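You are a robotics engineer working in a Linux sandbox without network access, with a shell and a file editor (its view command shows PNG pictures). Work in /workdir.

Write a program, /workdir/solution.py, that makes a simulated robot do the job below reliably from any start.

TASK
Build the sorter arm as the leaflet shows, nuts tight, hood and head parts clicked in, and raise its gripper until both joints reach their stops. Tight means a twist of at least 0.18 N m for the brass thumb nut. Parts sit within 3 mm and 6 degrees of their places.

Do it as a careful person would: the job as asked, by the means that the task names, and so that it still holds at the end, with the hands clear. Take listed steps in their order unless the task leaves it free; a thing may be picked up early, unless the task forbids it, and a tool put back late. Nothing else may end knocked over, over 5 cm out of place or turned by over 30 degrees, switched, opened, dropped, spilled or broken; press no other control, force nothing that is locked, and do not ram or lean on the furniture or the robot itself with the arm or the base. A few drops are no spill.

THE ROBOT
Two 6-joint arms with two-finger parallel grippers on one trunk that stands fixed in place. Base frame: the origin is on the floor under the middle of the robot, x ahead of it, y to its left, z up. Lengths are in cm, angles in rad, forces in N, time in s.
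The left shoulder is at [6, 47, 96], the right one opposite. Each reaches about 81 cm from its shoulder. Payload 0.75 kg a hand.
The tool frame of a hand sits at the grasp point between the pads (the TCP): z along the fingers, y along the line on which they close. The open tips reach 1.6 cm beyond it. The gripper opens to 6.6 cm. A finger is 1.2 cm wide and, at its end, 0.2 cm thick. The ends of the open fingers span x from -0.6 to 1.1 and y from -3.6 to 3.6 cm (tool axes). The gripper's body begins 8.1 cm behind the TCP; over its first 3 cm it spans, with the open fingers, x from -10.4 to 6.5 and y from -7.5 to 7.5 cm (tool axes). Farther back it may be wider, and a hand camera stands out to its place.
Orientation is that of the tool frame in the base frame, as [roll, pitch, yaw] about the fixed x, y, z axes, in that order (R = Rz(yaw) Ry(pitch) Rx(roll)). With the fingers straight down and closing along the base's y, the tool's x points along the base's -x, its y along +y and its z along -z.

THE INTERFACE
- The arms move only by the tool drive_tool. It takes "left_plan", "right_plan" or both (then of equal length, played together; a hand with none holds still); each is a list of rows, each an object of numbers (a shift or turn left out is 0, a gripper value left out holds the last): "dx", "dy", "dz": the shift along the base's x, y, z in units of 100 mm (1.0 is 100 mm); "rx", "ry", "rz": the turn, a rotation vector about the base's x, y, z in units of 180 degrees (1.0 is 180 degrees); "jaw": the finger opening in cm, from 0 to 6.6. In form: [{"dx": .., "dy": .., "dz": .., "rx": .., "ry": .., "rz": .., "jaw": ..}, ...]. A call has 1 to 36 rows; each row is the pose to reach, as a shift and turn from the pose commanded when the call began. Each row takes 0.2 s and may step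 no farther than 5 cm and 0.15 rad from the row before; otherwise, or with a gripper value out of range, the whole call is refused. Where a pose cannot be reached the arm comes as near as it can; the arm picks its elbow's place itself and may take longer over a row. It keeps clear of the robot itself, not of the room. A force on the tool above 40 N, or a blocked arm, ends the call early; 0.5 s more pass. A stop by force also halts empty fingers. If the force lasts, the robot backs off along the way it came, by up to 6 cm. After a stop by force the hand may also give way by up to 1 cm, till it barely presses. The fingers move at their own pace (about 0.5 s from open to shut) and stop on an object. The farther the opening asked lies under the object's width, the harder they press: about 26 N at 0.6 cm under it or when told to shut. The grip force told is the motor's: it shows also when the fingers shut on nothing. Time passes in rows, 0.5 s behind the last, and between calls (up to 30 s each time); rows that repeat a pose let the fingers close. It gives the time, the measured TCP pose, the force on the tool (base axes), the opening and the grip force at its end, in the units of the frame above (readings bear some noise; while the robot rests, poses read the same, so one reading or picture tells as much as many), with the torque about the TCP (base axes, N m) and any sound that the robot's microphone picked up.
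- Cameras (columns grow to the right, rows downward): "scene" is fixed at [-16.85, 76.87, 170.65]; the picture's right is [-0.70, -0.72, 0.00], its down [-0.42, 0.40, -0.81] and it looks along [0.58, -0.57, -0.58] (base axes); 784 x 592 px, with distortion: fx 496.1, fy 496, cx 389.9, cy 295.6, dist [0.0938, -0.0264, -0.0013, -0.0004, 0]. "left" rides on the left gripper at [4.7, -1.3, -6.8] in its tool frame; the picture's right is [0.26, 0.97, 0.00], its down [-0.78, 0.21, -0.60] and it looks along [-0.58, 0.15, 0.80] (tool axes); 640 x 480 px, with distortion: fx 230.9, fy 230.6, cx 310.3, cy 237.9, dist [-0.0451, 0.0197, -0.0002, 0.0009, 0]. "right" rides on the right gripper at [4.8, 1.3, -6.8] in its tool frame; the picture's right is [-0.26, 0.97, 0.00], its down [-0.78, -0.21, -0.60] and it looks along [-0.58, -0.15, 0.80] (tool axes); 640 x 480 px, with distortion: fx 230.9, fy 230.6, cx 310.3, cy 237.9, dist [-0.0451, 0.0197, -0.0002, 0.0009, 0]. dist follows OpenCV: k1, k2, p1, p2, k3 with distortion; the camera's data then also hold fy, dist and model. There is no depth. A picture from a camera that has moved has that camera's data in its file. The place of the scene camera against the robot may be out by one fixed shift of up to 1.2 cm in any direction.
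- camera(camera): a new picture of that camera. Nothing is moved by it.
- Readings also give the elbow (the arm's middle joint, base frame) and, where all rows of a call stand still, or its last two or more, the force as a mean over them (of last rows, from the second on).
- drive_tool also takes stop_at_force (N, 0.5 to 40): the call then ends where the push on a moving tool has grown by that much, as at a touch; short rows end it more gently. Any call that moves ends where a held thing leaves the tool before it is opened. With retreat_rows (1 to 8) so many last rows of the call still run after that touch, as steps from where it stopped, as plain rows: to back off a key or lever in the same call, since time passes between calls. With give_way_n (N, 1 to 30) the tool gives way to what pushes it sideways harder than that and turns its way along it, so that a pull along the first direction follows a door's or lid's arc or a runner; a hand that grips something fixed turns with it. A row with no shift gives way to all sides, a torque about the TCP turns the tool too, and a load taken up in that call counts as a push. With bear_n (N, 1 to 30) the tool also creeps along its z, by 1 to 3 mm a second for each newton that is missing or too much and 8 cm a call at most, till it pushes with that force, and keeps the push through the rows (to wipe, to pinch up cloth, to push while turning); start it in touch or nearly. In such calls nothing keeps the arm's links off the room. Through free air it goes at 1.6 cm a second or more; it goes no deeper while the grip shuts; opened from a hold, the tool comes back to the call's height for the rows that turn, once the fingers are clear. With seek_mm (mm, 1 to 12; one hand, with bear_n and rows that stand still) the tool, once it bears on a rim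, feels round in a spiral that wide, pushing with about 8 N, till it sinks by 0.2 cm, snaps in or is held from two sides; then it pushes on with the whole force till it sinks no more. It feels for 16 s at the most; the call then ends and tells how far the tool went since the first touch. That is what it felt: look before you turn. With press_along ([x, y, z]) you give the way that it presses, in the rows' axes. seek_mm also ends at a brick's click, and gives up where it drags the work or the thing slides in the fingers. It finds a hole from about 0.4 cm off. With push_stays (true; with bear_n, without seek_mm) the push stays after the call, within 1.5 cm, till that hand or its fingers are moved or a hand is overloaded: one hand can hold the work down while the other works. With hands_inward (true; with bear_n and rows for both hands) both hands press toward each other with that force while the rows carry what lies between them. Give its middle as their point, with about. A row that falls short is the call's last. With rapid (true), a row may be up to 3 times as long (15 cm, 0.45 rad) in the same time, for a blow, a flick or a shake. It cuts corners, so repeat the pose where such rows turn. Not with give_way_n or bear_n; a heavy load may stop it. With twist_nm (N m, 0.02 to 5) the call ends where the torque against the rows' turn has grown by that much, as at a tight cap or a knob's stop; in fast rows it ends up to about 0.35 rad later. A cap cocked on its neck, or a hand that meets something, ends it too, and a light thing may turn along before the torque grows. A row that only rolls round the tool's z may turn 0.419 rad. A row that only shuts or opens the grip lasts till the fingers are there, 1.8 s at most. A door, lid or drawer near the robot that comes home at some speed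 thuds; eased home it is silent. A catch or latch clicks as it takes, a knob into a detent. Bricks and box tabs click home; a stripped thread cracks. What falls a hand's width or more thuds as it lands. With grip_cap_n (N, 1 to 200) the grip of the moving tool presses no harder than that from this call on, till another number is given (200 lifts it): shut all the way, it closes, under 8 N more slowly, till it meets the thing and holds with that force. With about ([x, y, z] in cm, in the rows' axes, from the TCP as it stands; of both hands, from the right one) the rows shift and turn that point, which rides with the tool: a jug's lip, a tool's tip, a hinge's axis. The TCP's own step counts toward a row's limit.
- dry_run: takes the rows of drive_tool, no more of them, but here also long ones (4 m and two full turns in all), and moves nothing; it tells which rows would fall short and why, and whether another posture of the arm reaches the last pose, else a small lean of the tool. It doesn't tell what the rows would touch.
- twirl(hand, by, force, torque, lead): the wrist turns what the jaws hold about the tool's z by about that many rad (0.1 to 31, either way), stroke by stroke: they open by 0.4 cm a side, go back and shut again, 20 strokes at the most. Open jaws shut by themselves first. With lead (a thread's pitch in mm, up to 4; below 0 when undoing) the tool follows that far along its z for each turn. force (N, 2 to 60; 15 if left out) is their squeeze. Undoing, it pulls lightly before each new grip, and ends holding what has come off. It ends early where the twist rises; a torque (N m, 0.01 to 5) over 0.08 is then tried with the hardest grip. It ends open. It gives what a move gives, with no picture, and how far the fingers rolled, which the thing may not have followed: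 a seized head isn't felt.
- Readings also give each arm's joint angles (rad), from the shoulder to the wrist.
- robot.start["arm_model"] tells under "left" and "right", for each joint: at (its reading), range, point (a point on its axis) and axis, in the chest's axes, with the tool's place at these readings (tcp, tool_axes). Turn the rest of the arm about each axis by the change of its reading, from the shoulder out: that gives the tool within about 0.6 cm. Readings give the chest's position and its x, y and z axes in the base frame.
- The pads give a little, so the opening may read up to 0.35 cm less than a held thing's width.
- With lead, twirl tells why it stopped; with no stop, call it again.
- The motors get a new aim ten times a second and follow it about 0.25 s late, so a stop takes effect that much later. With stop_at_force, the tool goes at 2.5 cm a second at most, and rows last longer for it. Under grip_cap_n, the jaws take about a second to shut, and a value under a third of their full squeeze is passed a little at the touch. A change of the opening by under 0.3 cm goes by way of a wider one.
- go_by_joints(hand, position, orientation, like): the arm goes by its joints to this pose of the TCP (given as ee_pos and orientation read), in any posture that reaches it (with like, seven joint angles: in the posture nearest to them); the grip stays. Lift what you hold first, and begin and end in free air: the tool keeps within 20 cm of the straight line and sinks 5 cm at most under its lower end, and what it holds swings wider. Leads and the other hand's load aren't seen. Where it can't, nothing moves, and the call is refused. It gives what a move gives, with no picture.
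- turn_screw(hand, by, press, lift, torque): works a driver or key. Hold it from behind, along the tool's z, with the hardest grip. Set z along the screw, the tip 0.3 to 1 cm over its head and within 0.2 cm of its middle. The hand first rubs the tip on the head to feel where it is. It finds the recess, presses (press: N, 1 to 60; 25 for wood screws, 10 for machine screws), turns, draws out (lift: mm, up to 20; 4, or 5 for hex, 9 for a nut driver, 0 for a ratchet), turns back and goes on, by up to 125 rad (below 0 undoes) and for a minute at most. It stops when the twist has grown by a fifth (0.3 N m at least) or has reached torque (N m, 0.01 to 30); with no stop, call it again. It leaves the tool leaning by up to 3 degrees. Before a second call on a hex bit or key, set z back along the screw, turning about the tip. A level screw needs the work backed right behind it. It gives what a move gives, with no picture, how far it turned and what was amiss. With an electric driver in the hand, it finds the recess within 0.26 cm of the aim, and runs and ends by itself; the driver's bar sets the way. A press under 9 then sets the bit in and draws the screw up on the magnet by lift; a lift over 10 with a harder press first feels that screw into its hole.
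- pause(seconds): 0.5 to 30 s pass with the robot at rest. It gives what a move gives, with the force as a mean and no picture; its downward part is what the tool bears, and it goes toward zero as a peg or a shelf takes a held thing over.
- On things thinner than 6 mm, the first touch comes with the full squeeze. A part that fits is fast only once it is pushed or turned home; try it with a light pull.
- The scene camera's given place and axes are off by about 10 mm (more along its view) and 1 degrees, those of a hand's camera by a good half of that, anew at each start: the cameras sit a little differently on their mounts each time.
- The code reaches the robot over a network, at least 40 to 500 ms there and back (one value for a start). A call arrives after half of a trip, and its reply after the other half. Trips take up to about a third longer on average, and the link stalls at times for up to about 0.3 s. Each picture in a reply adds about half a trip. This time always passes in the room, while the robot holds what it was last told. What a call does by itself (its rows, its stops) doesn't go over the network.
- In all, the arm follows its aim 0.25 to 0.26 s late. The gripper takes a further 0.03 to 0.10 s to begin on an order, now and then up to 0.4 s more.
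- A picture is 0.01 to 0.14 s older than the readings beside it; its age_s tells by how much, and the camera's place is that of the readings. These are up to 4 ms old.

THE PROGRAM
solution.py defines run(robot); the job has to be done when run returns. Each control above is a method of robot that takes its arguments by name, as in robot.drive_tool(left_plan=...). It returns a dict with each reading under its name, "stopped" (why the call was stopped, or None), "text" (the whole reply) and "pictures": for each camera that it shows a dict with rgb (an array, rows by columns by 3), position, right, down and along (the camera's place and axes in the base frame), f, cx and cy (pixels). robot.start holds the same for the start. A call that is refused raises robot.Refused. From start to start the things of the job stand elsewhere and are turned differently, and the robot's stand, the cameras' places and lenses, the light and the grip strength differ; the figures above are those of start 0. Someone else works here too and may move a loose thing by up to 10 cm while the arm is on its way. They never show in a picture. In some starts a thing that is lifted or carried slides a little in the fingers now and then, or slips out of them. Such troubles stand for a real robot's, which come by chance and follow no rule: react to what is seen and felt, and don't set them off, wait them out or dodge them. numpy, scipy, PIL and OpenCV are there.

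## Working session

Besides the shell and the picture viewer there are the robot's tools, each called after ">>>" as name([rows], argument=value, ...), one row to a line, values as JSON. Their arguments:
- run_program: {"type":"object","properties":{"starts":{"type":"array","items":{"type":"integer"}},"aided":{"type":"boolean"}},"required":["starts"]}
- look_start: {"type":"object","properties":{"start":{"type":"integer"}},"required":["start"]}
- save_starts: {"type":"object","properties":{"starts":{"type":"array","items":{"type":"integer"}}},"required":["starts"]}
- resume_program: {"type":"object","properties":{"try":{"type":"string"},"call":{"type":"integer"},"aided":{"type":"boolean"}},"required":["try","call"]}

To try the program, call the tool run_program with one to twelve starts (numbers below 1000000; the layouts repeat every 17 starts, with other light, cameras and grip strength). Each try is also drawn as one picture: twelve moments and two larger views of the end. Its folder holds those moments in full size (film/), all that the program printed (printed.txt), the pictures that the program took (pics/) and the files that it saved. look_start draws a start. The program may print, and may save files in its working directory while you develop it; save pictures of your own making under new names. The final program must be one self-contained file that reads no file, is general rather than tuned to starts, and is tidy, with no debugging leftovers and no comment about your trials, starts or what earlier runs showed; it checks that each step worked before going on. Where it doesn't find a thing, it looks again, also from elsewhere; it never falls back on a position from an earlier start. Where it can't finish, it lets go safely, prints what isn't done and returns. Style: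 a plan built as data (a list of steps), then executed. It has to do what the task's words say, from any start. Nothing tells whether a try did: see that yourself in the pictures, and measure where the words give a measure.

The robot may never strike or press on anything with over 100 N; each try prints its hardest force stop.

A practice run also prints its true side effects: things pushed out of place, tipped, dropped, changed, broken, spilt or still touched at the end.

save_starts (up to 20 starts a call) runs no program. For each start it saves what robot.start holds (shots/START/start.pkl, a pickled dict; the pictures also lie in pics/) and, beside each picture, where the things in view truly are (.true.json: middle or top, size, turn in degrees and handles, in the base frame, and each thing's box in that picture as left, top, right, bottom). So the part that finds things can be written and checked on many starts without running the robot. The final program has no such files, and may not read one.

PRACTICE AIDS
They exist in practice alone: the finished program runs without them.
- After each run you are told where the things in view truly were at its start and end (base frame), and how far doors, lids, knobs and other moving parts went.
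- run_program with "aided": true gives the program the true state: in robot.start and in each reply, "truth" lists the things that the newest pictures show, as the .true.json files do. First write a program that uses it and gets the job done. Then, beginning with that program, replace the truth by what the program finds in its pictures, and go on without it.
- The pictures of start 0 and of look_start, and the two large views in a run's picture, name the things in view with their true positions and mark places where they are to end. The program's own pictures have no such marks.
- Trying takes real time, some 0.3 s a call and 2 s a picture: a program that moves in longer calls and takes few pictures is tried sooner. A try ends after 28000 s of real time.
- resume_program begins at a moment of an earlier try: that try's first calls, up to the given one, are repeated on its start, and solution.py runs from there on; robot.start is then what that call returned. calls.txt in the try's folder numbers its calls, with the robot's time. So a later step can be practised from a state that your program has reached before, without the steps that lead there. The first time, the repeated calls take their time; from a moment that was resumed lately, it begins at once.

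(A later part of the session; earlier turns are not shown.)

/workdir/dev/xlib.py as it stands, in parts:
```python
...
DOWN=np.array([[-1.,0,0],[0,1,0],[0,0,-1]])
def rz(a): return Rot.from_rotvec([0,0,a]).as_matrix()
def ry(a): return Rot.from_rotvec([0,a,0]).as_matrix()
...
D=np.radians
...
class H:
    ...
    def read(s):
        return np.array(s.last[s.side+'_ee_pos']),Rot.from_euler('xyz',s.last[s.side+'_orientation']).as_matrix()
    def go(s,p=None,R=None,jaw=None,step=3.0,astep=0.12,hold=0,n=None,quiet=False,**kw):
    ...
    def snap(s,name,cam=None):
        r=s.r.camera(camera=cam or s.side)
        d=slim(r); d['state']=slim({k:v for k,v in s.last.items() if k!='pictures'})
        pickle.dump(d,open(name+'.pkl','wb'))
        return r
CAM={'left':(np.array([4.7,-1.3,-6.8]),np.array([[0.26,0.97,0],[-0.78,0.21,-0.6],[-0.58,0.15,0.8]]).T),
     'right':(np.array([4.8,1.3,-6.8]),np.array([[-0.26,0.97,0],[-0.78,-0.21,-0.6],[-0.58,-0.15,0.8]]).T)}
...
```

```bash
cd /workdir; ls -R runs/003_start0 | head -70; cut -c1-400 runs/003_start0/printed.txt; cat runs/003_start0/calls.txt | cut -c1-200
```

```text
runs/003_start0:
calls.txt
film
film.png
leaf0.pkl
leaf1.pkl
leaf2.pkl
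leaf3.pkl
leaf4.pkl
leaf5.pkl
pics
printed.txt
solution.py

runs/003_start0/film:
00_0s.png
01_0s.png
02_6s.png
03_6s.png
04_6s.png
05_6s.png
06_11s.png
07_11s.png
08_11s.png
09_11s.png
10_12s.png
11_12s.png

runs/003_start0/pics:
000_left.json
000_left.png
000_right.json
000_right.png
000_scene.json
000_scene.png
003_left.json
003_left.png
006_left.json
006_left.png
008_left.json
008_left.png
010_left.json
010_left.png
013_left.json
013_left.png
015_left.json
015_left.png
/workdir/runs/003_start0 ['.link', 'solution.py', 'printed.txt', 'pics']
['Refused', 'start']
right t 2.2 cmd [ 35. -35. 105.] err [ 0.31  0.26 -0.06] [ 0.3  0.4 -0.1] F [3.1, 1.5, 1.4] T [0.03, -0.11, -0.01] gap 6.58 0.0 stop None pics []
t: 2.2
left_ee_pos: [30.98, 17.01, 108.54]
left_orientation: [3.129, -0.011, 3.138]
left_wrist_force: [-1.2, 0.5, -0.6]
left_torque: [-0.09, -0.02, 0.0]
left_finger_gap: 6.61
left_gripper_force: 0.0
left_joint angles: [0.876, 0.122, 0.0, 1.333, 0.002, 1.702, 0.873]
left_elbow: [11.73, 39.52, 125.24]
right_ee_pos: [35.31, -34.74, 104.94]
right_orientation: [3.137, -0.007, 3.14]
right_wrist_force: [3.1, 1.5, 1.4]
right_torque: [0.03, -0.11, -0.01]
right_finger_gap: 6.58
right_gripper_force: 0.0
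right_joint angles: [0.391, -0.134, 0.0, 1.758, 0.007, 1.522, 0.393]
right_elbow: [7.52, -46.28, 126.24]
right joints allow a turn about the tool's z of: [2.618, -3.316]
chest position: [0.0, -0.02, 96.01]
chest axes: [[1.0, 0.0, 0.0], [0.0, 1.0, 0.0], [0.0, 0.0, 1.0]]
dict_keys(['stopped', 'text', 't', 'left_ee_pos', 'left_orientation', 'left_wrist_force', 'left_torque', 'left_finger_gap', 'left_gripper_force', 'left_joint angles', 'left_elbow', 'right_ee_pos', 'right_orientation', 'right_wrist_force', 'right_torque', 'right_finger_gap', 'right_gripper_force', 'right_joint angles', 'right_elbow', "right joints allow a turn about the tool's z of", 'chest positio
left t 4.4 cmd [ 50.  11. 108.] err [-0.33  0.03 -0.49] [ 0.5  0.6 -0.4] F [-2.7, 3.3, -1.1] T [0.01, 0.04, 0.02] gap 6.61 0.0 stop None pics []
left t 6.0 cmd [ 58.  18. 103.] err [ 0.02  0.2  -0.55] [-0.1  0.4 -0.5] F [1.3, -1.7, -0.2] T [0.01, 0.06, 0.07] gap 6.61 0.1 stop None pics []
left t 7.9 cmd [ 58.   4. 103.] err [-0.1  -0.07 -0.73] [ 0.2  0.3 -0.9] F [-3.8, 5.2, -1.1] T [-0.03, -0.08, -0.08] gap 6.61 0.1 stop None pics []
left t 9.8 cmd [ 62.  18. 101.] err [ 0.19 -0.01 -1.83] [ 0.3  1.2 -0.3] F [3.3, -2.5, -0.7] T [-0.03, -0.11, -0.01] gap 6.61 0.0 stop None pics []
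left t 11.3 cmd [ 62.   4. 101.] err [-0.29  5.11 -0.44] [-0.2  0.3 -0.5] F [-2.4, 2.1, -0.2] T [-0.03, -0.07, 0.0] gap 6.61 0.0 stop None pics []
left t 12.2 cmd [ 62.  11. 101.] err [-0.18 -0.49 -1.09] [  0.2 -16.3  -0.2] F [0.7, -0.5, -0.3] T [0.02, -0.03, 0.02] gap 6.61 0.1 stop None pics []
taken
dict_keys(['stopped', 'text', 'taken', 'truth', 'pictures'])
[{'name': 'sorter arm base', 'centre': [51.5, 11.1, 81.4], 'size': [36.5, 18.0, 12.8], 'yaw': -90.0, 'tilt': 0, 'foot_top_z': [75.0, 87.8]}, {'name': 'large servo', 'centre': [45.1, 55.2, 76.6], 'size': [6.6, 5.2, 2.5], 'yaw': 104.0, 'tilt': 0, 'foot_top_z': [75.4, 77.9]}, {'name': 'servo strap', 'centre': [54.1, 49.5, 76.5], 'size': [12.4, 1.8, 0.6], 'yaw': -90.0, 'tilt': 0, 'foot_top_z': [76.2, 
1 2.2 s drive_tool
2 4.4 s drive_tool
3 4.4 s camera
4 6.0 s drive_tool
5 6.1 s camera
6 7.9 s drive_tool
7 8.0 s camera
8 9.8 s drive_tool
9 9.9 s camera
10 11.3 s drive_tool
11 11.3 s camera
12 12.2 s drive_tool
13 12.2 s camera
```

```bash
cd /workdir; cat > dev/sheet.py <<'E'
import sys
from PIL import Image, ImageDraw
def sheet(files,out,cols=2,scale=1.5,rot=True,crop=None):
    ims=[]
    for f in files:
        i=Image.open(f).convert('RGB') if isinstance(f,str) else Image.fromarray(f)
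        if crop: i=i.crop(crop)
        if rot: i=i.rotate(180)
        i=i.resize((int(i.width*scale),int(i.height*scale)),Image.LANCZOS)
        if isinstance(f,str): ImageDraw.Draw(i).text((3,3),f.split('/')[-1],fill=(255,255,0))
        ims.append(i)
    w=max(i.width for i in ims);h=max(i.height for i in ims)
    W=Image.new('RGB',(w*cols,h*((len(ims)+cols-1)//cols)))
    for j,i in enumerate(ims): W.paste(i,((j%cols)*w,(j//cols)*h))
    W.save(out)
if __name__=='__main__':
    sheet(sys.argv[4:],sys.argv[1],int(sys.argv[2]),float(sys.argv[3]))
E
python3 dev/sheet.py v/a.png 3 1 runs/003_start0/pics/0{03,06,08,10,13,15}_left.png
```

```text
(no output)
```

View /workdir/v/a.png

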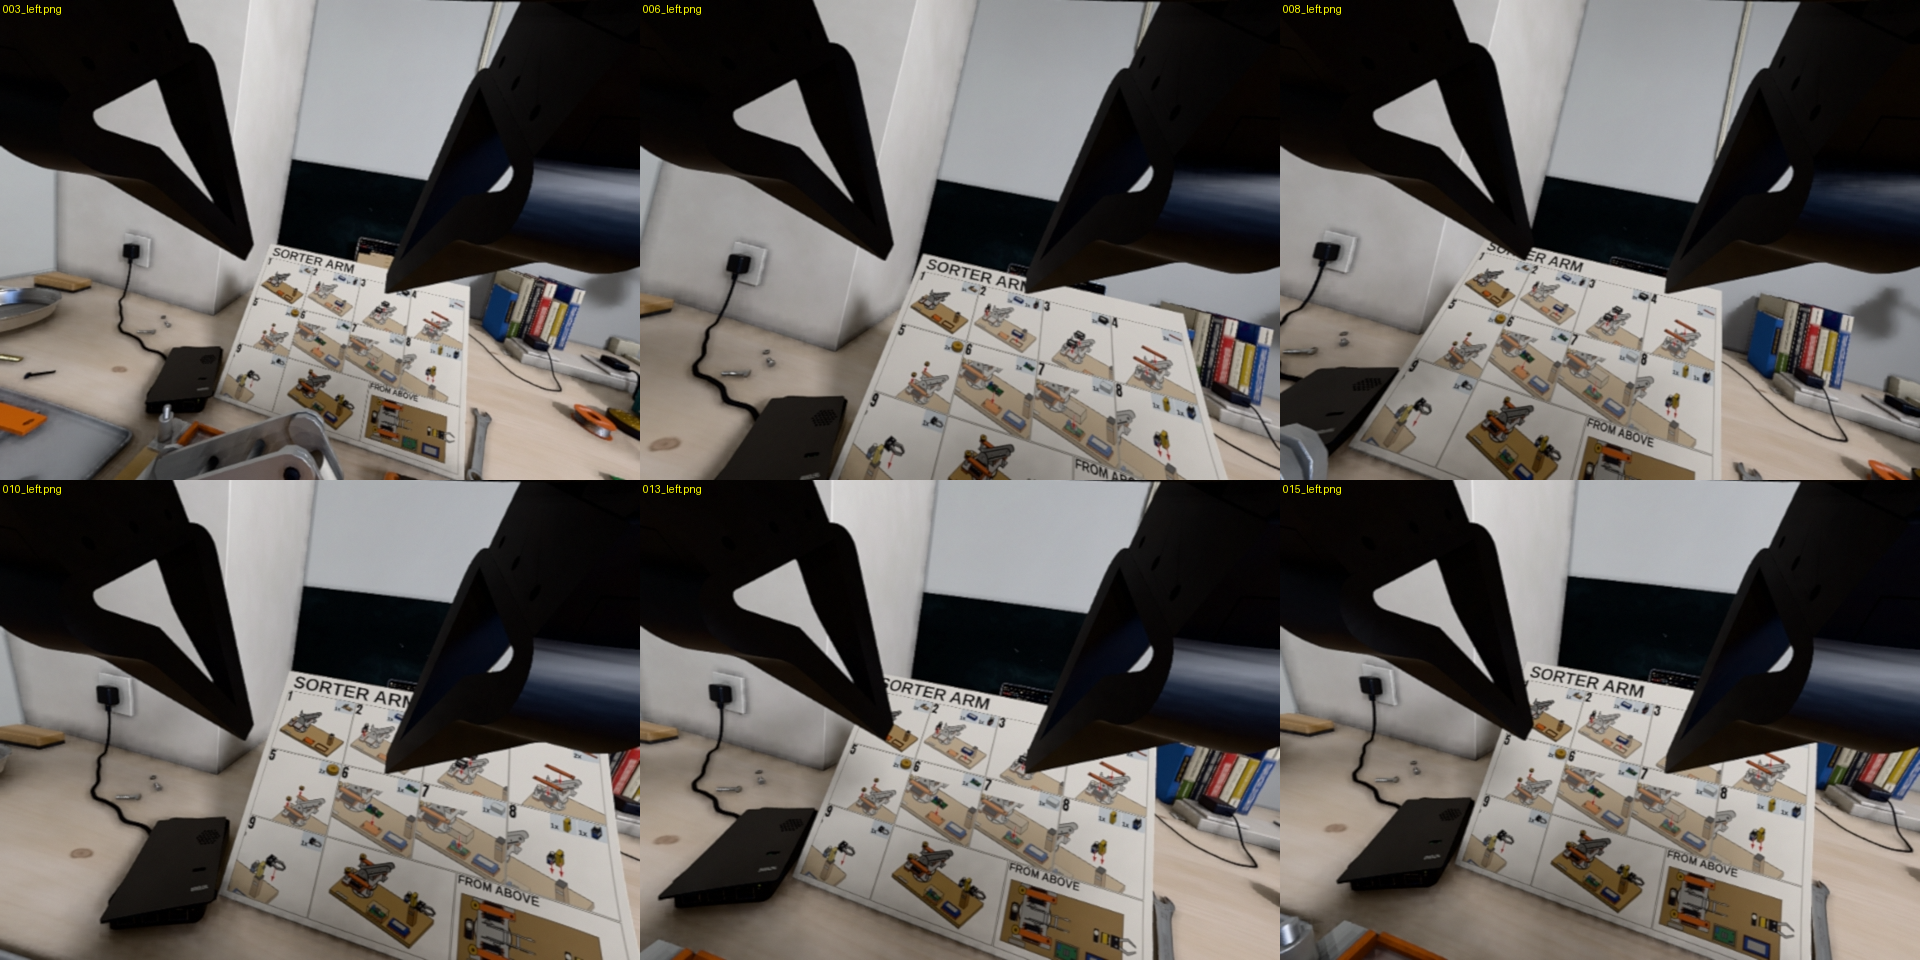

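```bash
cd /workdir; cat > dev/geo.py <<'E'
import numpy as np, json, cv2, pickle
class Cam:
    def __init__(s,d):
        if isinstance(d,str):
            f=d; d=json.load(open(f[:-4]+'.json')); s.rgb=cv2.imread(f)[:,:,::-1].copy()
        else: s.rgb=d['rgb']
        s.p=np.array(d['position'],float); R=np.array([d['right'],d['down'],d['along']],float).T
        u,_,vt=np.linalg.svd(R); s.R=u@vt
        s.K=np.array([[d['f'],0,d['cx']],[0,d['fy'],d['cy']],[0,0,1]]); s.dist=np.array(d['dist'],float)
    def ray(s,uv):
        n=cv2.undistortPoints(np.array(uv,float).reshape(-1,1,2),s.K,s.dist).reshape(-1,2)
        r=np.c_[n,np.ones(len(n))]@s.R.T
        return r/np.linalg.norm(r,axis=1,keepdims=True)
    def proj(s,P):
        q=(np.array(P,float).reshape(-1,3)-s.p)@s.R
        x=q[:,0]/q[:,2];y=q[:,1]/q[:,2];r2=x*x+y*y;k=s.dist
        r2=np.minimum(r2,6)
        g=1+k[0]*r2+k[1]*r2*r2
        xd=x*g+2*k[2]*x*y+k[3]*(r2+2*x*x);yd=y*g+k[2]*(r2+2*y*y)+2*k[3]*x*y
        return np.c_[xd*s.K[0,0]+s.K[0,2],yd*s.K[1,1]+s.K[1,2]]
    def onz(s,uv,z):
        r=s.ray(uv); return s.p+r*((z-s.p[2])/r[:,2])[:,None]
def tri(obs):
    A=np.zeros((3,3));b=np.zeros(3)
    for c,uv in obs:
        r=c.ray(uv)[0];M=np.eye(3)-np.outer(r,r);A+=M;b+=M@c.p
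    return np.linalg.solve(A,b)
E
cd dev; python3 -c "
from geo import *
c={k:Cam(f'../runs/003_start0/pics/0{k}_left.png') for k in ['03','06','08','10','13','15']}
f=lambda x,y:(639-x%640,479-y%480)
print(tri([(c['03'],f(271,245)),(c['06'],f(923,254)),(c['10'],f(291,671)),(c['15'],f(1528,661))]))
print(tri([(c['03'],f(469,287)),(c['06'],f(1186,313)),(c['08'],f(1721,291))]))
print(tri([(c['03'],f(214,401)),(c['08'],f(1349,448)),(c['10'],f(219,897)),(c['13'],f(793,879)),(c['15'],f(1457,867))]))
print(c['03'].onz([f(214,401),f(462,478)],75))
"
```

```text
[86.88966912 28.82333344 98.56646404]
[84.82821022 -9.98166599 98.83797278]
[71.05988407 28.26056207 74.56917378]
[[69.86779065 27.84553916 75.        ]
 [70.61969013 -9.98783354 75.        ]]
```

```bash
cd /workdir; cat > dev/e2.py <<'E'
def run(robot):
    L=H(robot,'left');R=H(robot,'right')
    R.go([30,-35,108],DOWN)
    up=np.array([0.535,0,0.845]);nrm=np.array([-0.845,0,0.535])
    def view(h,v,y,pit,dist,name):
        T=np.array([56,y,75.])+up*v
        Rm=ry(-D(pit))@DOWN
        look=ry(-D(pit+10))@np.array([0,0,-1.])
        c=T-look*dist
        p=c-Rm@CAM[h.side][0]
        print('tip clearance',(p+Rm[:,2]*1.6-T)@nrm)
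        h.go(p,Rm,hold=1); h.snap(name)
    for h,ys in((L,[18.5,9]),(R,[-10,-0.5])):
        h.go([42,ys[0],110],ry(-D(45))@DOWN)
        for v,pit,dist in((21.5,48,13.5),(13,42,14),(4.5,28,15)):
            for y in ys:
                view(h,v,y,pit,dist,f'l_{v}_{y}')
            ys=ys[::-1]
        h.go(h.p+[-3,0,22]); h.go([30,35*(1 if h is L else -1),108],DOWN)
E
cat dev/xlib.py dev/e2.py > solution.py
```

```text
(no output)
```

>>> run_program(starts=[16])

```text
start 16: the program ran to its end; ended at 43 s after 31 calls; force stops 0; side effects: none; picture: runs/004_start16/film.png
truly, at the start (base frame, cm): sorter arm base middle [36.5, 6.1, 81.4], turned -90.0 degrees; large servo middle [39.4, 32.8, 76.6], turned -12.0 degrees; servo strap middle [39.1, 44.5, 76.5], turned -90.0 degrees; large servo middle [30.9, 35.5, 76.6], turned 90.0 degrees; servo strap middle [44.1, 44.5, 76.5], turned -90.0 degrees; turret servo middle [31.6, -18.6, 78.4], turned -113.0 degrees; servo board middle [43.8, -18.6, 76.9], turned 0.0 degrees; battery pack middle [29.9, -28.5, 76.4], turned -90.0 degrees; brass thumb nut middle [30.0, 56.2, 75.7], turned 150.0 degrees; brass thumb nut middle [23.5, 44.2, 75.7], turned 134.0 degrees; board hood middle [38.4, -31.7, 76.9], turned 52.0 degrees; wrist servo middle [24.8, -15.9, 76.6], turned -25.0 degrees; wrist camera middle [39.5, -50.4, 77.2], turned 111.0 degrees; claw gripper middle [29.7, -42.4, 76.5], turned -108.0 degrees; upper arm middle [37.5, 10.2, 89.7], turned to -0.0 degrees (shut 0.0, open 30.0); forearm middle [37.5, -1.8, 87.8], turned to -0.0 degrees (shut 0.0, open 25.0)
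truly, at the end (base frame, cm): sorter arm base middle [36.5, 6.1, 81.4], turned -90.0 degrees; large servo middle [39.4, 32.8, 76.6], turned -12.0 degrees; servo strap middle [39.1, 44.5, 76.5], turned -90.0 degrees; large servo middle [30.9, 35.5, 76.6], turned 90.0 degrees; servo strap middle [44.1, 44.5, 76.5], turned -90.0 degrees; turret servo middle [31.6, -18.6, 78.4], turned -113.0 degrees; servo board middle [43.8, -18.6, 76.9], turned 0.0 degrees; battery pack middle [29.9, -28.5, 76.4], turned -90.0 degrees; brass thumb nut middle [30.0, 56.2, 75.7], turned 150.0 degrees; board hood middle [38.4, -31.7, 76.9], turned 52.0 degrees; wrist servo middle [24.8, -15.9, 76.6], turned -25.0 degrees; wrist camera middle [39.5, -50.4, 77.2], turned 111.0 degrees; claw gripper middle [29.7, -42.4, 76.5], turned -108.0 degrees; upper arm middle [37.5, 10.2, 89.7], turned to -0.0 degrees (shut 0.0, open 30.0); cream head tray middle [36.5, -29.5, 75.6], turned -90.0 degrees; grey servo tray middle [36.5, 40.5, 75.6], turned -90.0 degrees
truly, parts that move: upper arm turns from 0 (shut) to 30 (open) degrees: -0 at the start, -0 to -0 on the way, -0 at the end; forearm turns from 0 (shut) to 25 (open) degrees: -0 at the start, -0 to -0 on the way, -0 at the end
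-0.06  0.18 -1.98] [ 1.1  1.1 -0.2] F [5.2, -5.5, -0.7] T [0.05, 0.08, 0.03] gap 6.58 0.0 stop None pics []
tip clearance 4.575419011031992
left t 13.0 cmd [59.97 19.8  92.7 ] err [ 0.    0.   -1.49] [ 0.8  1.3 -0.1] F [4.3, -3.0, -0.6] T [0.05, 0.04, 0.07] gap 6.58 0.0 stop None pics []
tip clearance 4.500879742070293
left t 14.7 cmd [56.51 19.8  86.83] err [-0.03 -0.08  0.62] [-0.4 -0.8 -0.6] F [0.2, 0.9, 1.5] T [-0.05, -0.05, -0.02] gap 6.58 0.1 stop None pics []
tip clearance 4.500879742070293
left t 16.6 cmd [56.51 10.3  86.83] err [-0.24  0.2  -0.21] [ 0.2 -0.1 -0.6] F [-4.4, 4.3, 0.3] T [0.0, -0.06, -0.04] gap 6.58 0.1 stop None pics []
left t 19.3 cmd [ 53.51  10.3  108.83] err [ 0.27  0.09 -0.41] [-0.9 -0.9  0. ] F [-0.4, 1.3, 1.0] T [-0.09, -0.07, -0.01] gap 6.58 0.0 stop None pics []
left t 22.6 cmd [ 30.  35. 108.] err [ 0.44 -0.11 -0.73] [-0.2 -0.4 -0.2] F [2.5, -2.2, 1.7] T [-0.03, -0.07, 0.02] gap 6.58 0.1 stop None pics []
right t 25.2 cmd [ 42. -10. 110.] err [-0.53 -0.45  0.04] [-0.5  0.6  0.8] F [-1.9, -3.5, -1.1] T [0.02, 0.06, 0.02] gap 6.59 0.0 stop None pics []
tip clearance 4.413937799047901
right t 27.9 cmd [ 64.32 -11.3   99.34] err [-0.18 -0.29 -0.26] [0.1 0.5 0.4] F [-5.5, -4.0, -1.0] T [-0.05, 0.01, -0.03] gap 6.59 0.0 stop None pics []
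tip clearance 4.413937799047901
right t 29.3 cmd [64.32 -1.8  99.34] err [-0.38 -5.8  -0.37] [-0.1  0.3  1. ] F [-1.8, -1.7, 0.3] T [-0.03, -0.06, 0.04] gap 6.59 0.1 stop None pics []
tip clearance 4.548421760719348
right t 31.1 cmd [60.04 -1.8  92.76] err [-0.51 -6.21 -2.23] [-1.3  1.3  0.7] F [5.0, 5.8, -0.3] T [-0.06, 0.03, -0.04] gap 6.59 0.0 stop None pics []
tip clearance 4.548421760719348
right t 33.1 cmd [ 60.04 -11.3   92.76] err [-0.41 -6.1  -1.6 ] [-0.7  1.4  0.5] F [4.4, 3.5, -0.9] T [-0.02, 0.07, -0.04] gap 6.59 0.1 stop None pics []
tip clearance 4.451387399082757
right t 34.9 cmd [ 56.6  -11.3   86.87] err [-0.19 -5.72  0.55] [ 0.8 -0.6  0.7] F [0.2, -0.2, 1.2] T [0.04, -0.03, 0.04] gap 6.59 0.0 stop None pics []
tip clearance 4.451387399082757
right t 36.8 cmd [56.6  -1.8  86.87] err [-0.44 -6.42 -0.03] [0.  0.1 0.8] F [-4.4, -5.1, 0.2] T [0.02, -0.06, 0.04] gap 6.59 0.0 stop None pics []
right t 39.2 cmd [ 53.6   -1.8  108.87] err [ 0.81 -6.31 -5.3 ] [0.2 0.1 0.3] F [-1.1, -2.0, 0.0] T [0.0, -0.07, 0.01] gap 6.59 0.0 stop None pics []
right t 42.9 cmd [ 30. -35. 108.] err [ 0.49 -6.01 -4.58] [ 0.8 -0.1  0.1] F [2.4, 0.3, 1.3] T [0.01, -0.07, 0.03] gap 6.59 0.0 stop None pics []
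```

```bash
cd /workdir; cat > dev/leaf.py <<'E'
from geo import *
import glob
from sheet import sheet
up=np.array([0.535,0,0.845])
fs=sorted(glob.glob('../runs/004_start16/l_*.pkl'))
out=[]
for v in (21.5,13,4.5):
  for y in (18.5,9,-0.5,-10):
    d=pickle.load(open(f'../runs/004_start16/l_{v}_{y}.pkl','rb'))
    c=Cam(list(d['pictures'].values())[0])
    a,b=np.meshgrid(np.linspace(8,-8,640),np.linspace(6,-6,480))
    P=np.array([56,y,75.])+up*(v+b.reshape(-1,1))+np.array([0,1,0])*a.reshape(-1,1)
    uv=c.proj(P).reshape(480,640,2).astype('f4')
    out.append(cv2.remap(c.rgb,uv[...,0],uv[...,1],cv2.INTER_CUBIC))
sheet(out[:4],'../v/a.png',2,1.5,False)
sheet(out[4:8],'../v/b.png',2,1.5,False)
sheet(out[8:],'../v/c.png',2,1.5,False)
E
cd dev; python3 leaf.py
```

```text
(no output)
```

View /workdir/v/a.png

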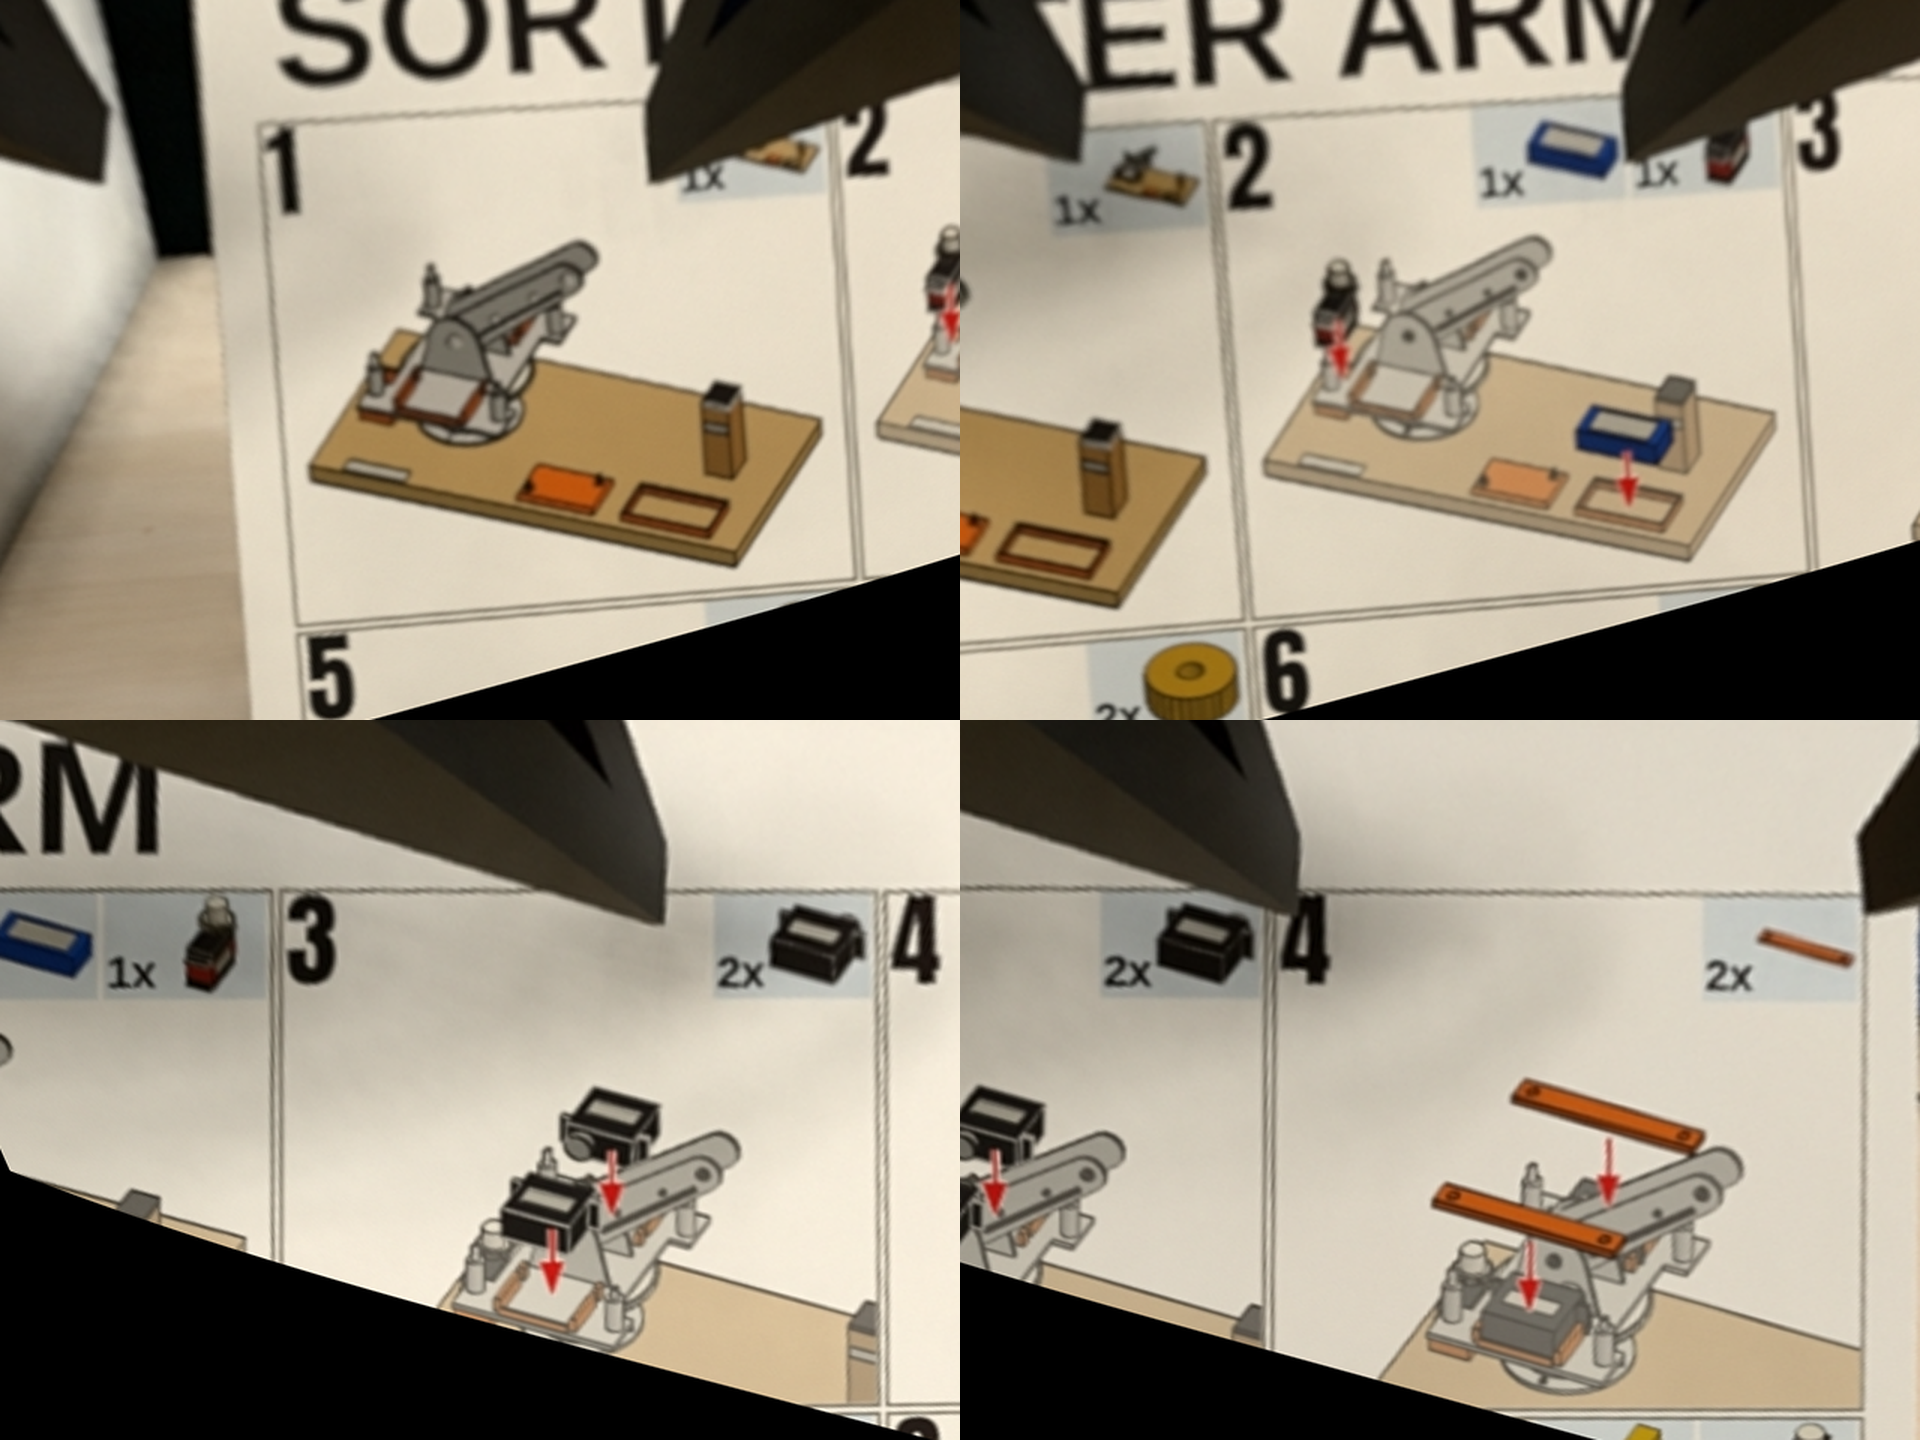

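View /workdir/v/b.png

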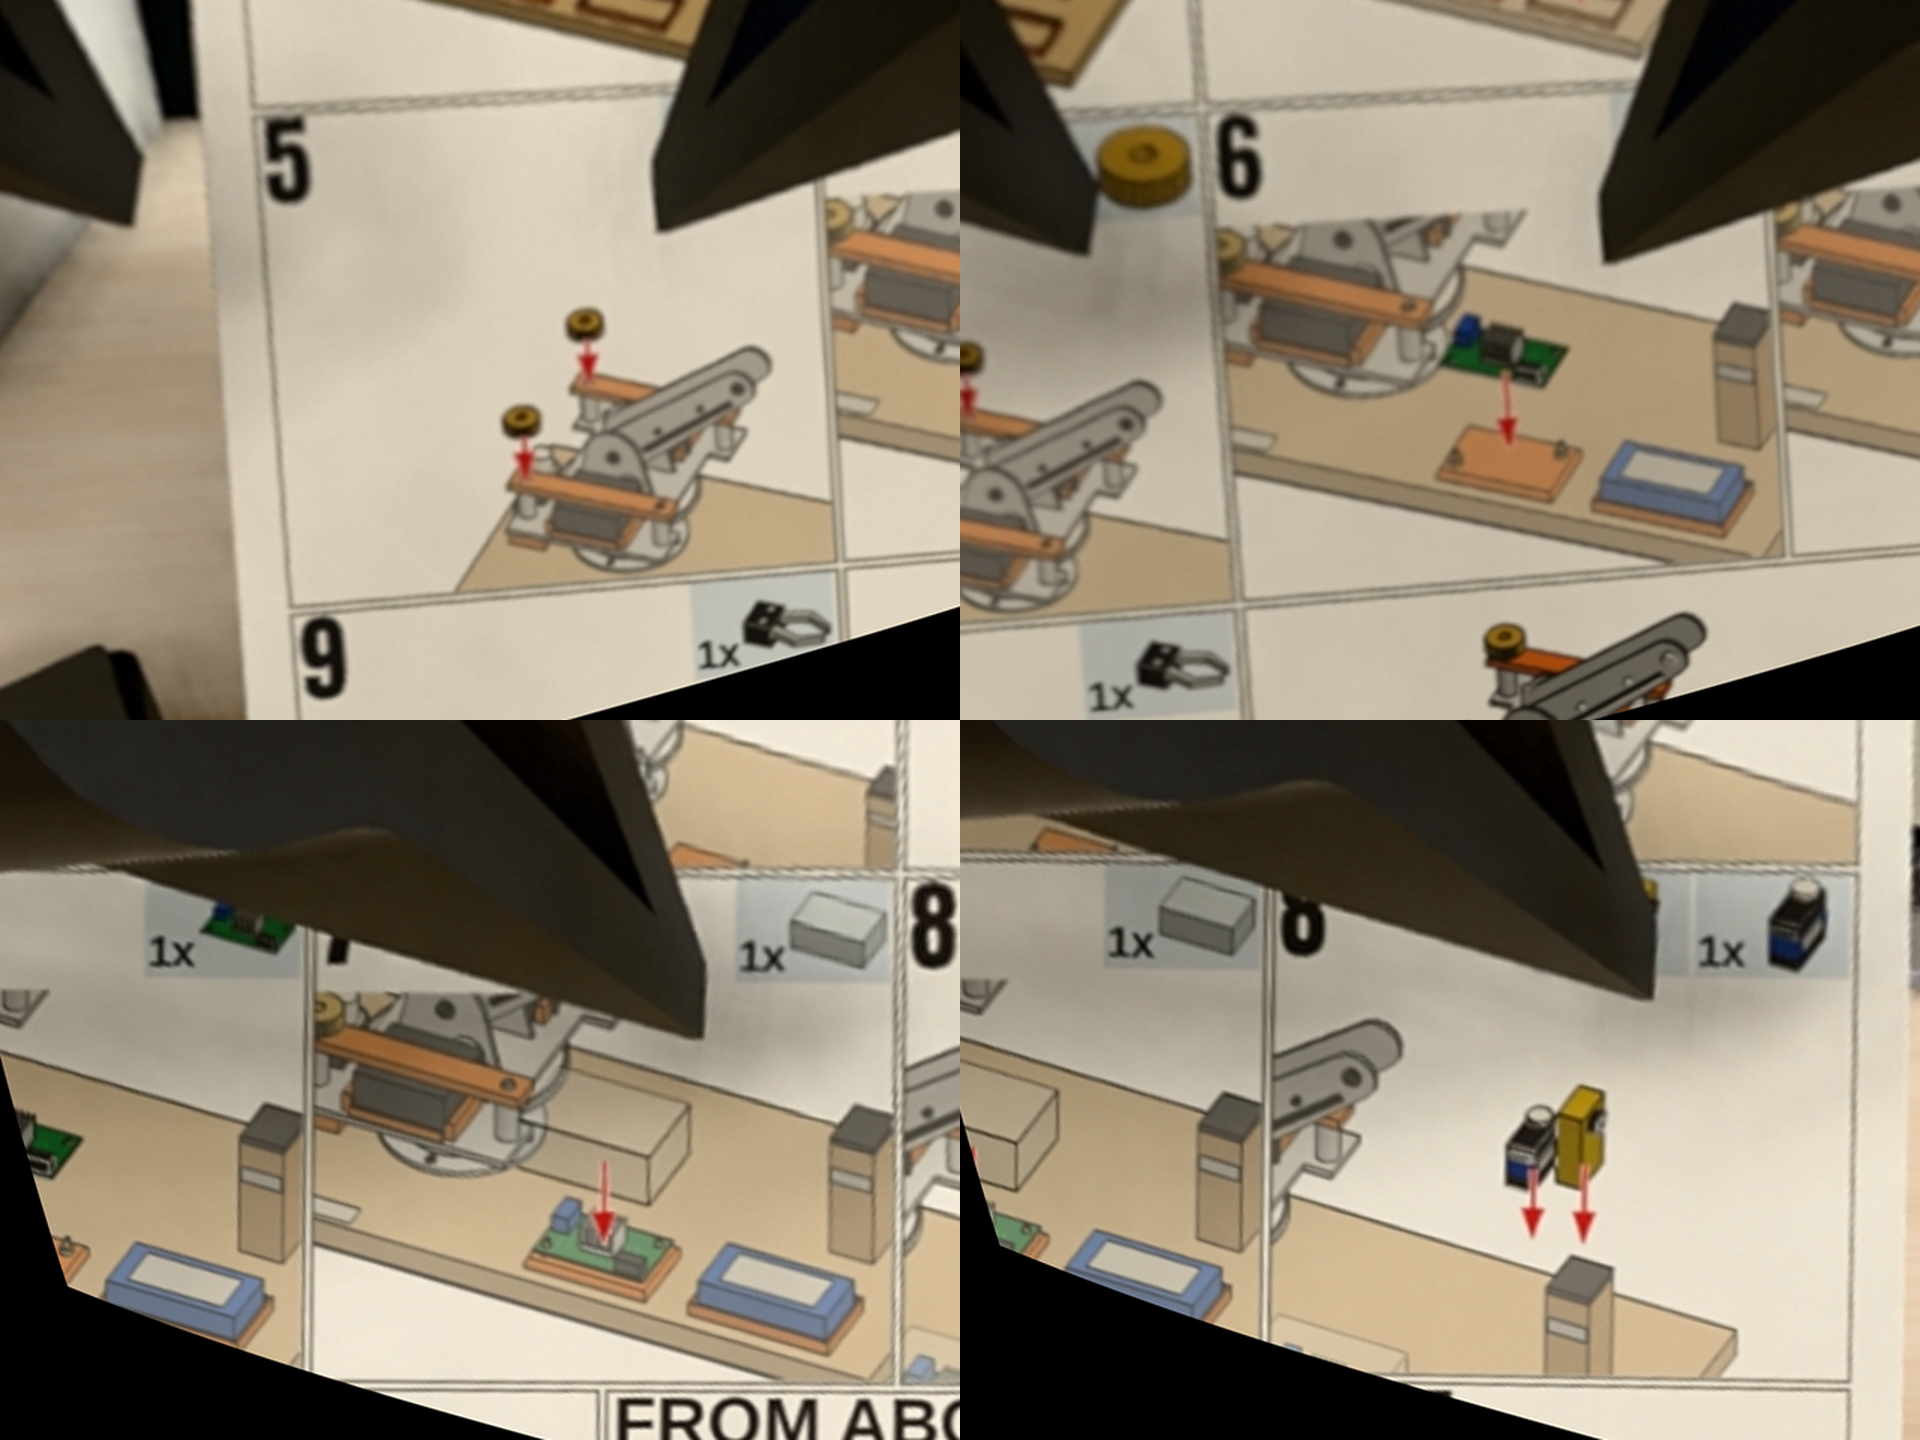

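View /workdir/v/c.png

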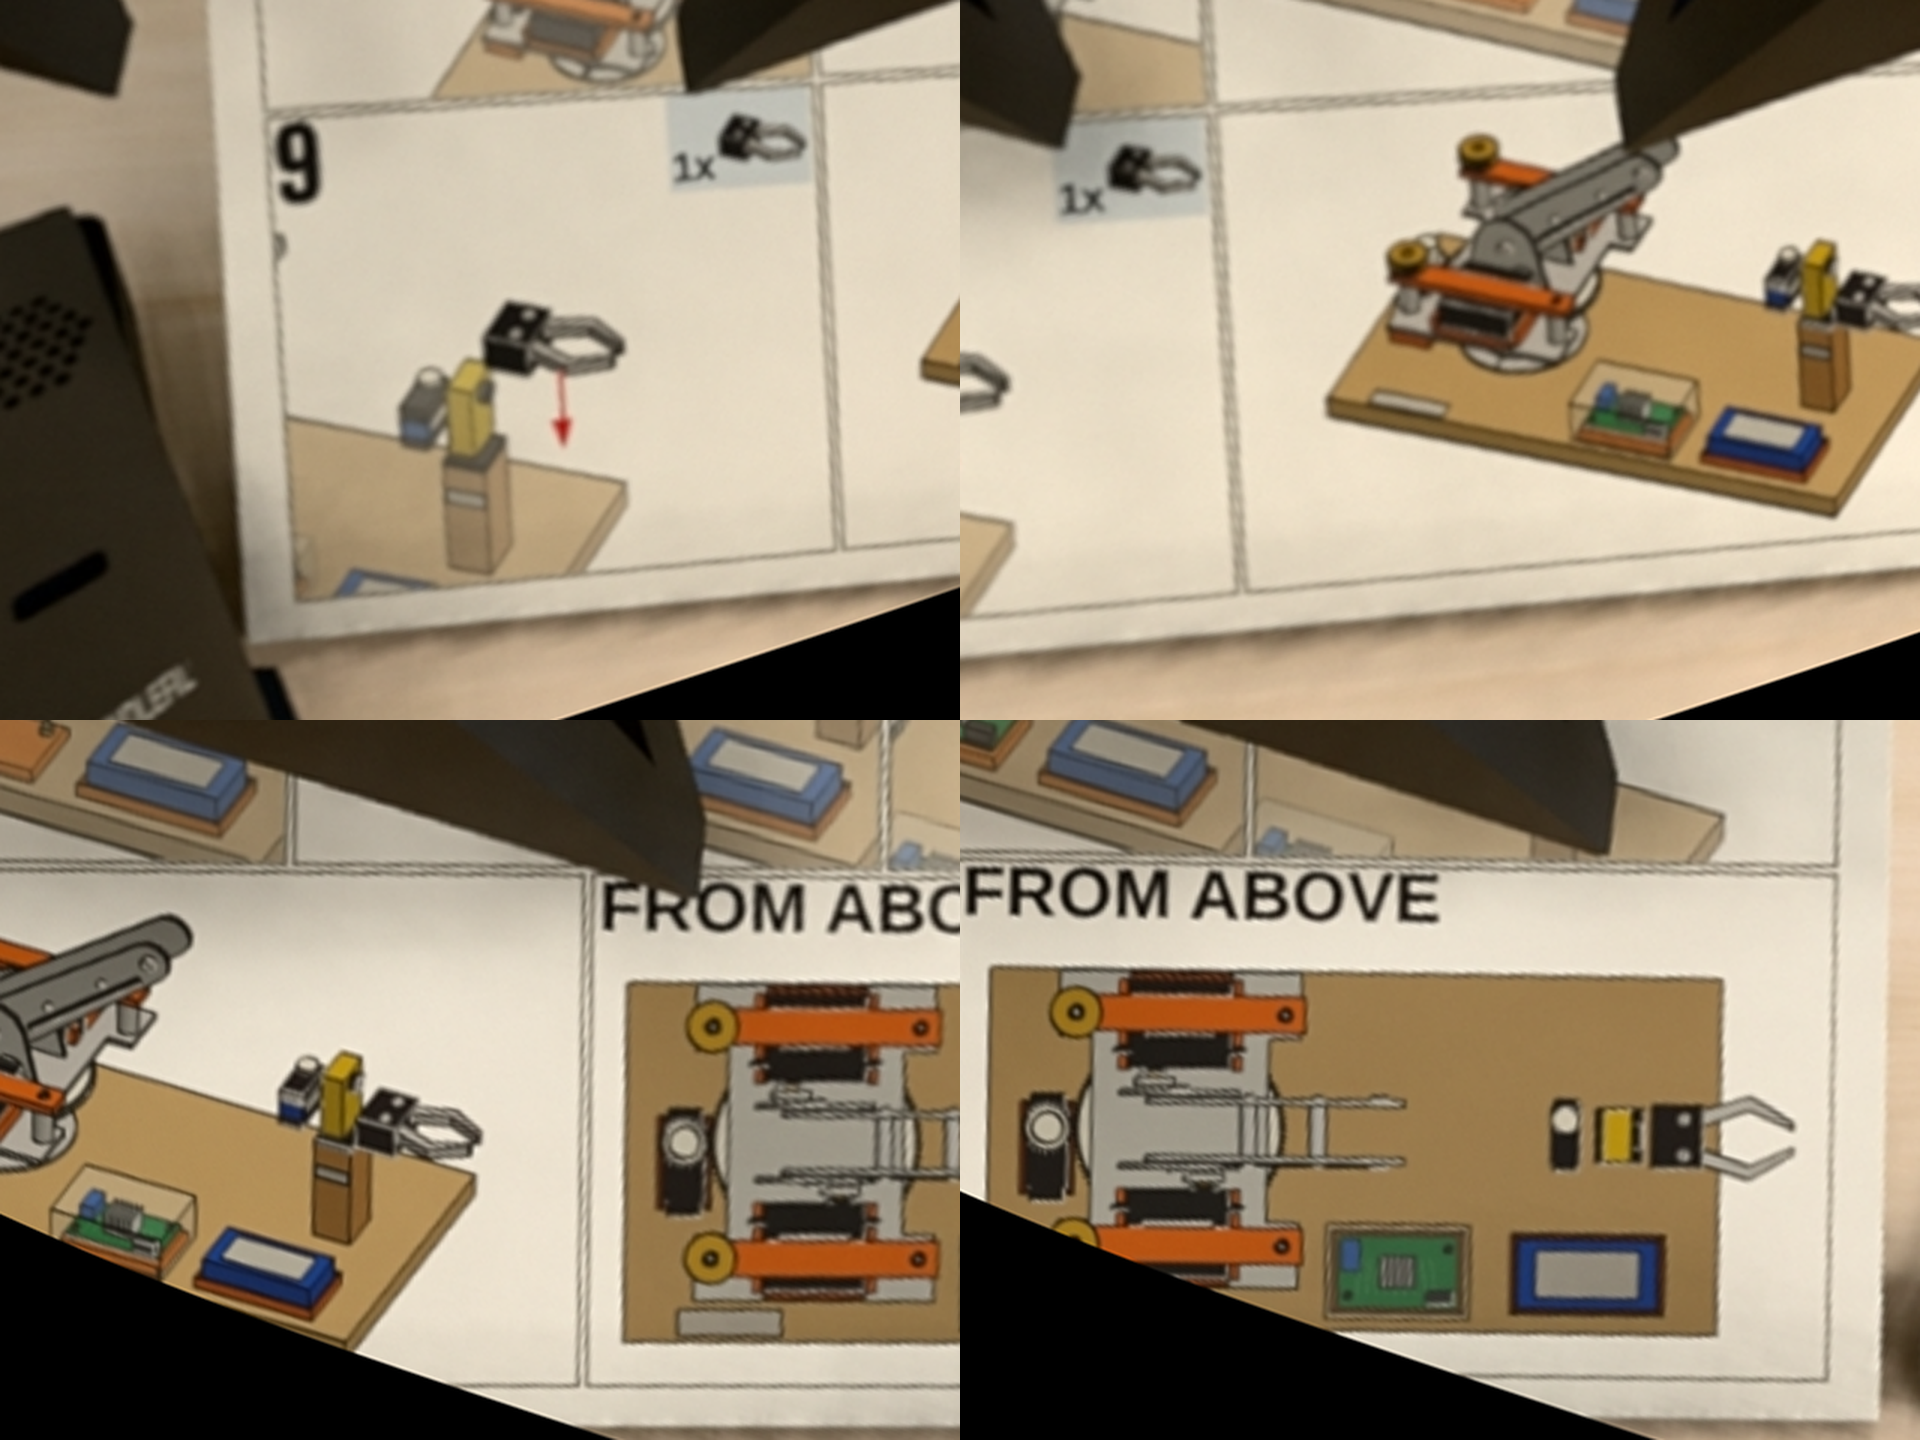

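```bash
cd /workdir; cat >> dev/xlib.py <<'E'
def viewpose(side,T,dist,yaw,pit,off=12):
    Rm=rz(D(yaw))@ry(-D(pit))@DOWN
    look=rz(D(yaw))@ry(-D(pit+off))@np.array([0,0,-1.])
    return np.array(T)-look*dist-Rm@CAM[side][0],Rm
def goto(h,p,R=None,**kw):
    """re-sync the commanded pose with the reading, then go"""
    q,Q=h.read()
    if np.linalg.norm(q-h.p)>2.5: h.p=q
    if np.linalg.norm(Rot.from_matrix(Q@h.R.T).as_rotvec())>0.06: h.R=Q
    return h.go(p,R,**kw)
E
cat > dev/e3.py <<'E'
def run(robot):
    L=H(robot,'left');R=H(robot,'right')
    B=np.array([36.5,6.1,75])
    R.go([30,-35,108],DOWN)
    n=0
    def v(h,T,dist,yaw,pit,off=12):
        nonlocal n
        p,Rm=viewpose(h.side,B+T,dist,yaw,pit,off)
        goto(h,p,Rm,hold=1); h.snap(f'b{n:02d}'); n+=1
    v(L,[0,0,5],32,0,0,5)
    v(L,[1,9,7],24,0,0,5)
    v(L,[1,9,7],24,-45,10)
    v(L,[1,9,7],22,-90,10)
    v(L,[1,12,5],18,-90,25)
    v(L,[-4,11,6],17,-45,25)
    v(L,[-4,9,6],17,0,25)
    v(L,[-4,9,6],17,0,0)
    v(L,[-4,9,6],17,0,45)
    goto(L,B+[-8,9,30],DOWN)
    v(L,[6,9,7],22,-90,-5)
    v(L,[6,9,7],22,-130,15)
    goto(L,[30,40,108],DOWN)
    v(R,[0,-8,5],28,0,0,5)
    v(R,[1,-12,11],15,0,0,5)
    v(R,[1,-12,11],14,0,25)
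    v(R,[1,-12,11],14,45,25)
    v(R,[1,-12,11],14,90,20)
    v(R,[1,-12,11],14,90,0)
    goto(R,B+[-8,-9,25],DOWN)
    v(R,[-6,-6,2],17,0,0)
    v(R,[-6,-2,2],14,0,20)
    v(R,[-6,-10,2],14,0,20)
    v(R,[-2,-8,8],17,0,55)
    goto(R,[30,-35,108],DOWN)
E
cat dev/xlib.py dev/e3.py > solution.py
```

```text
(no output)
```

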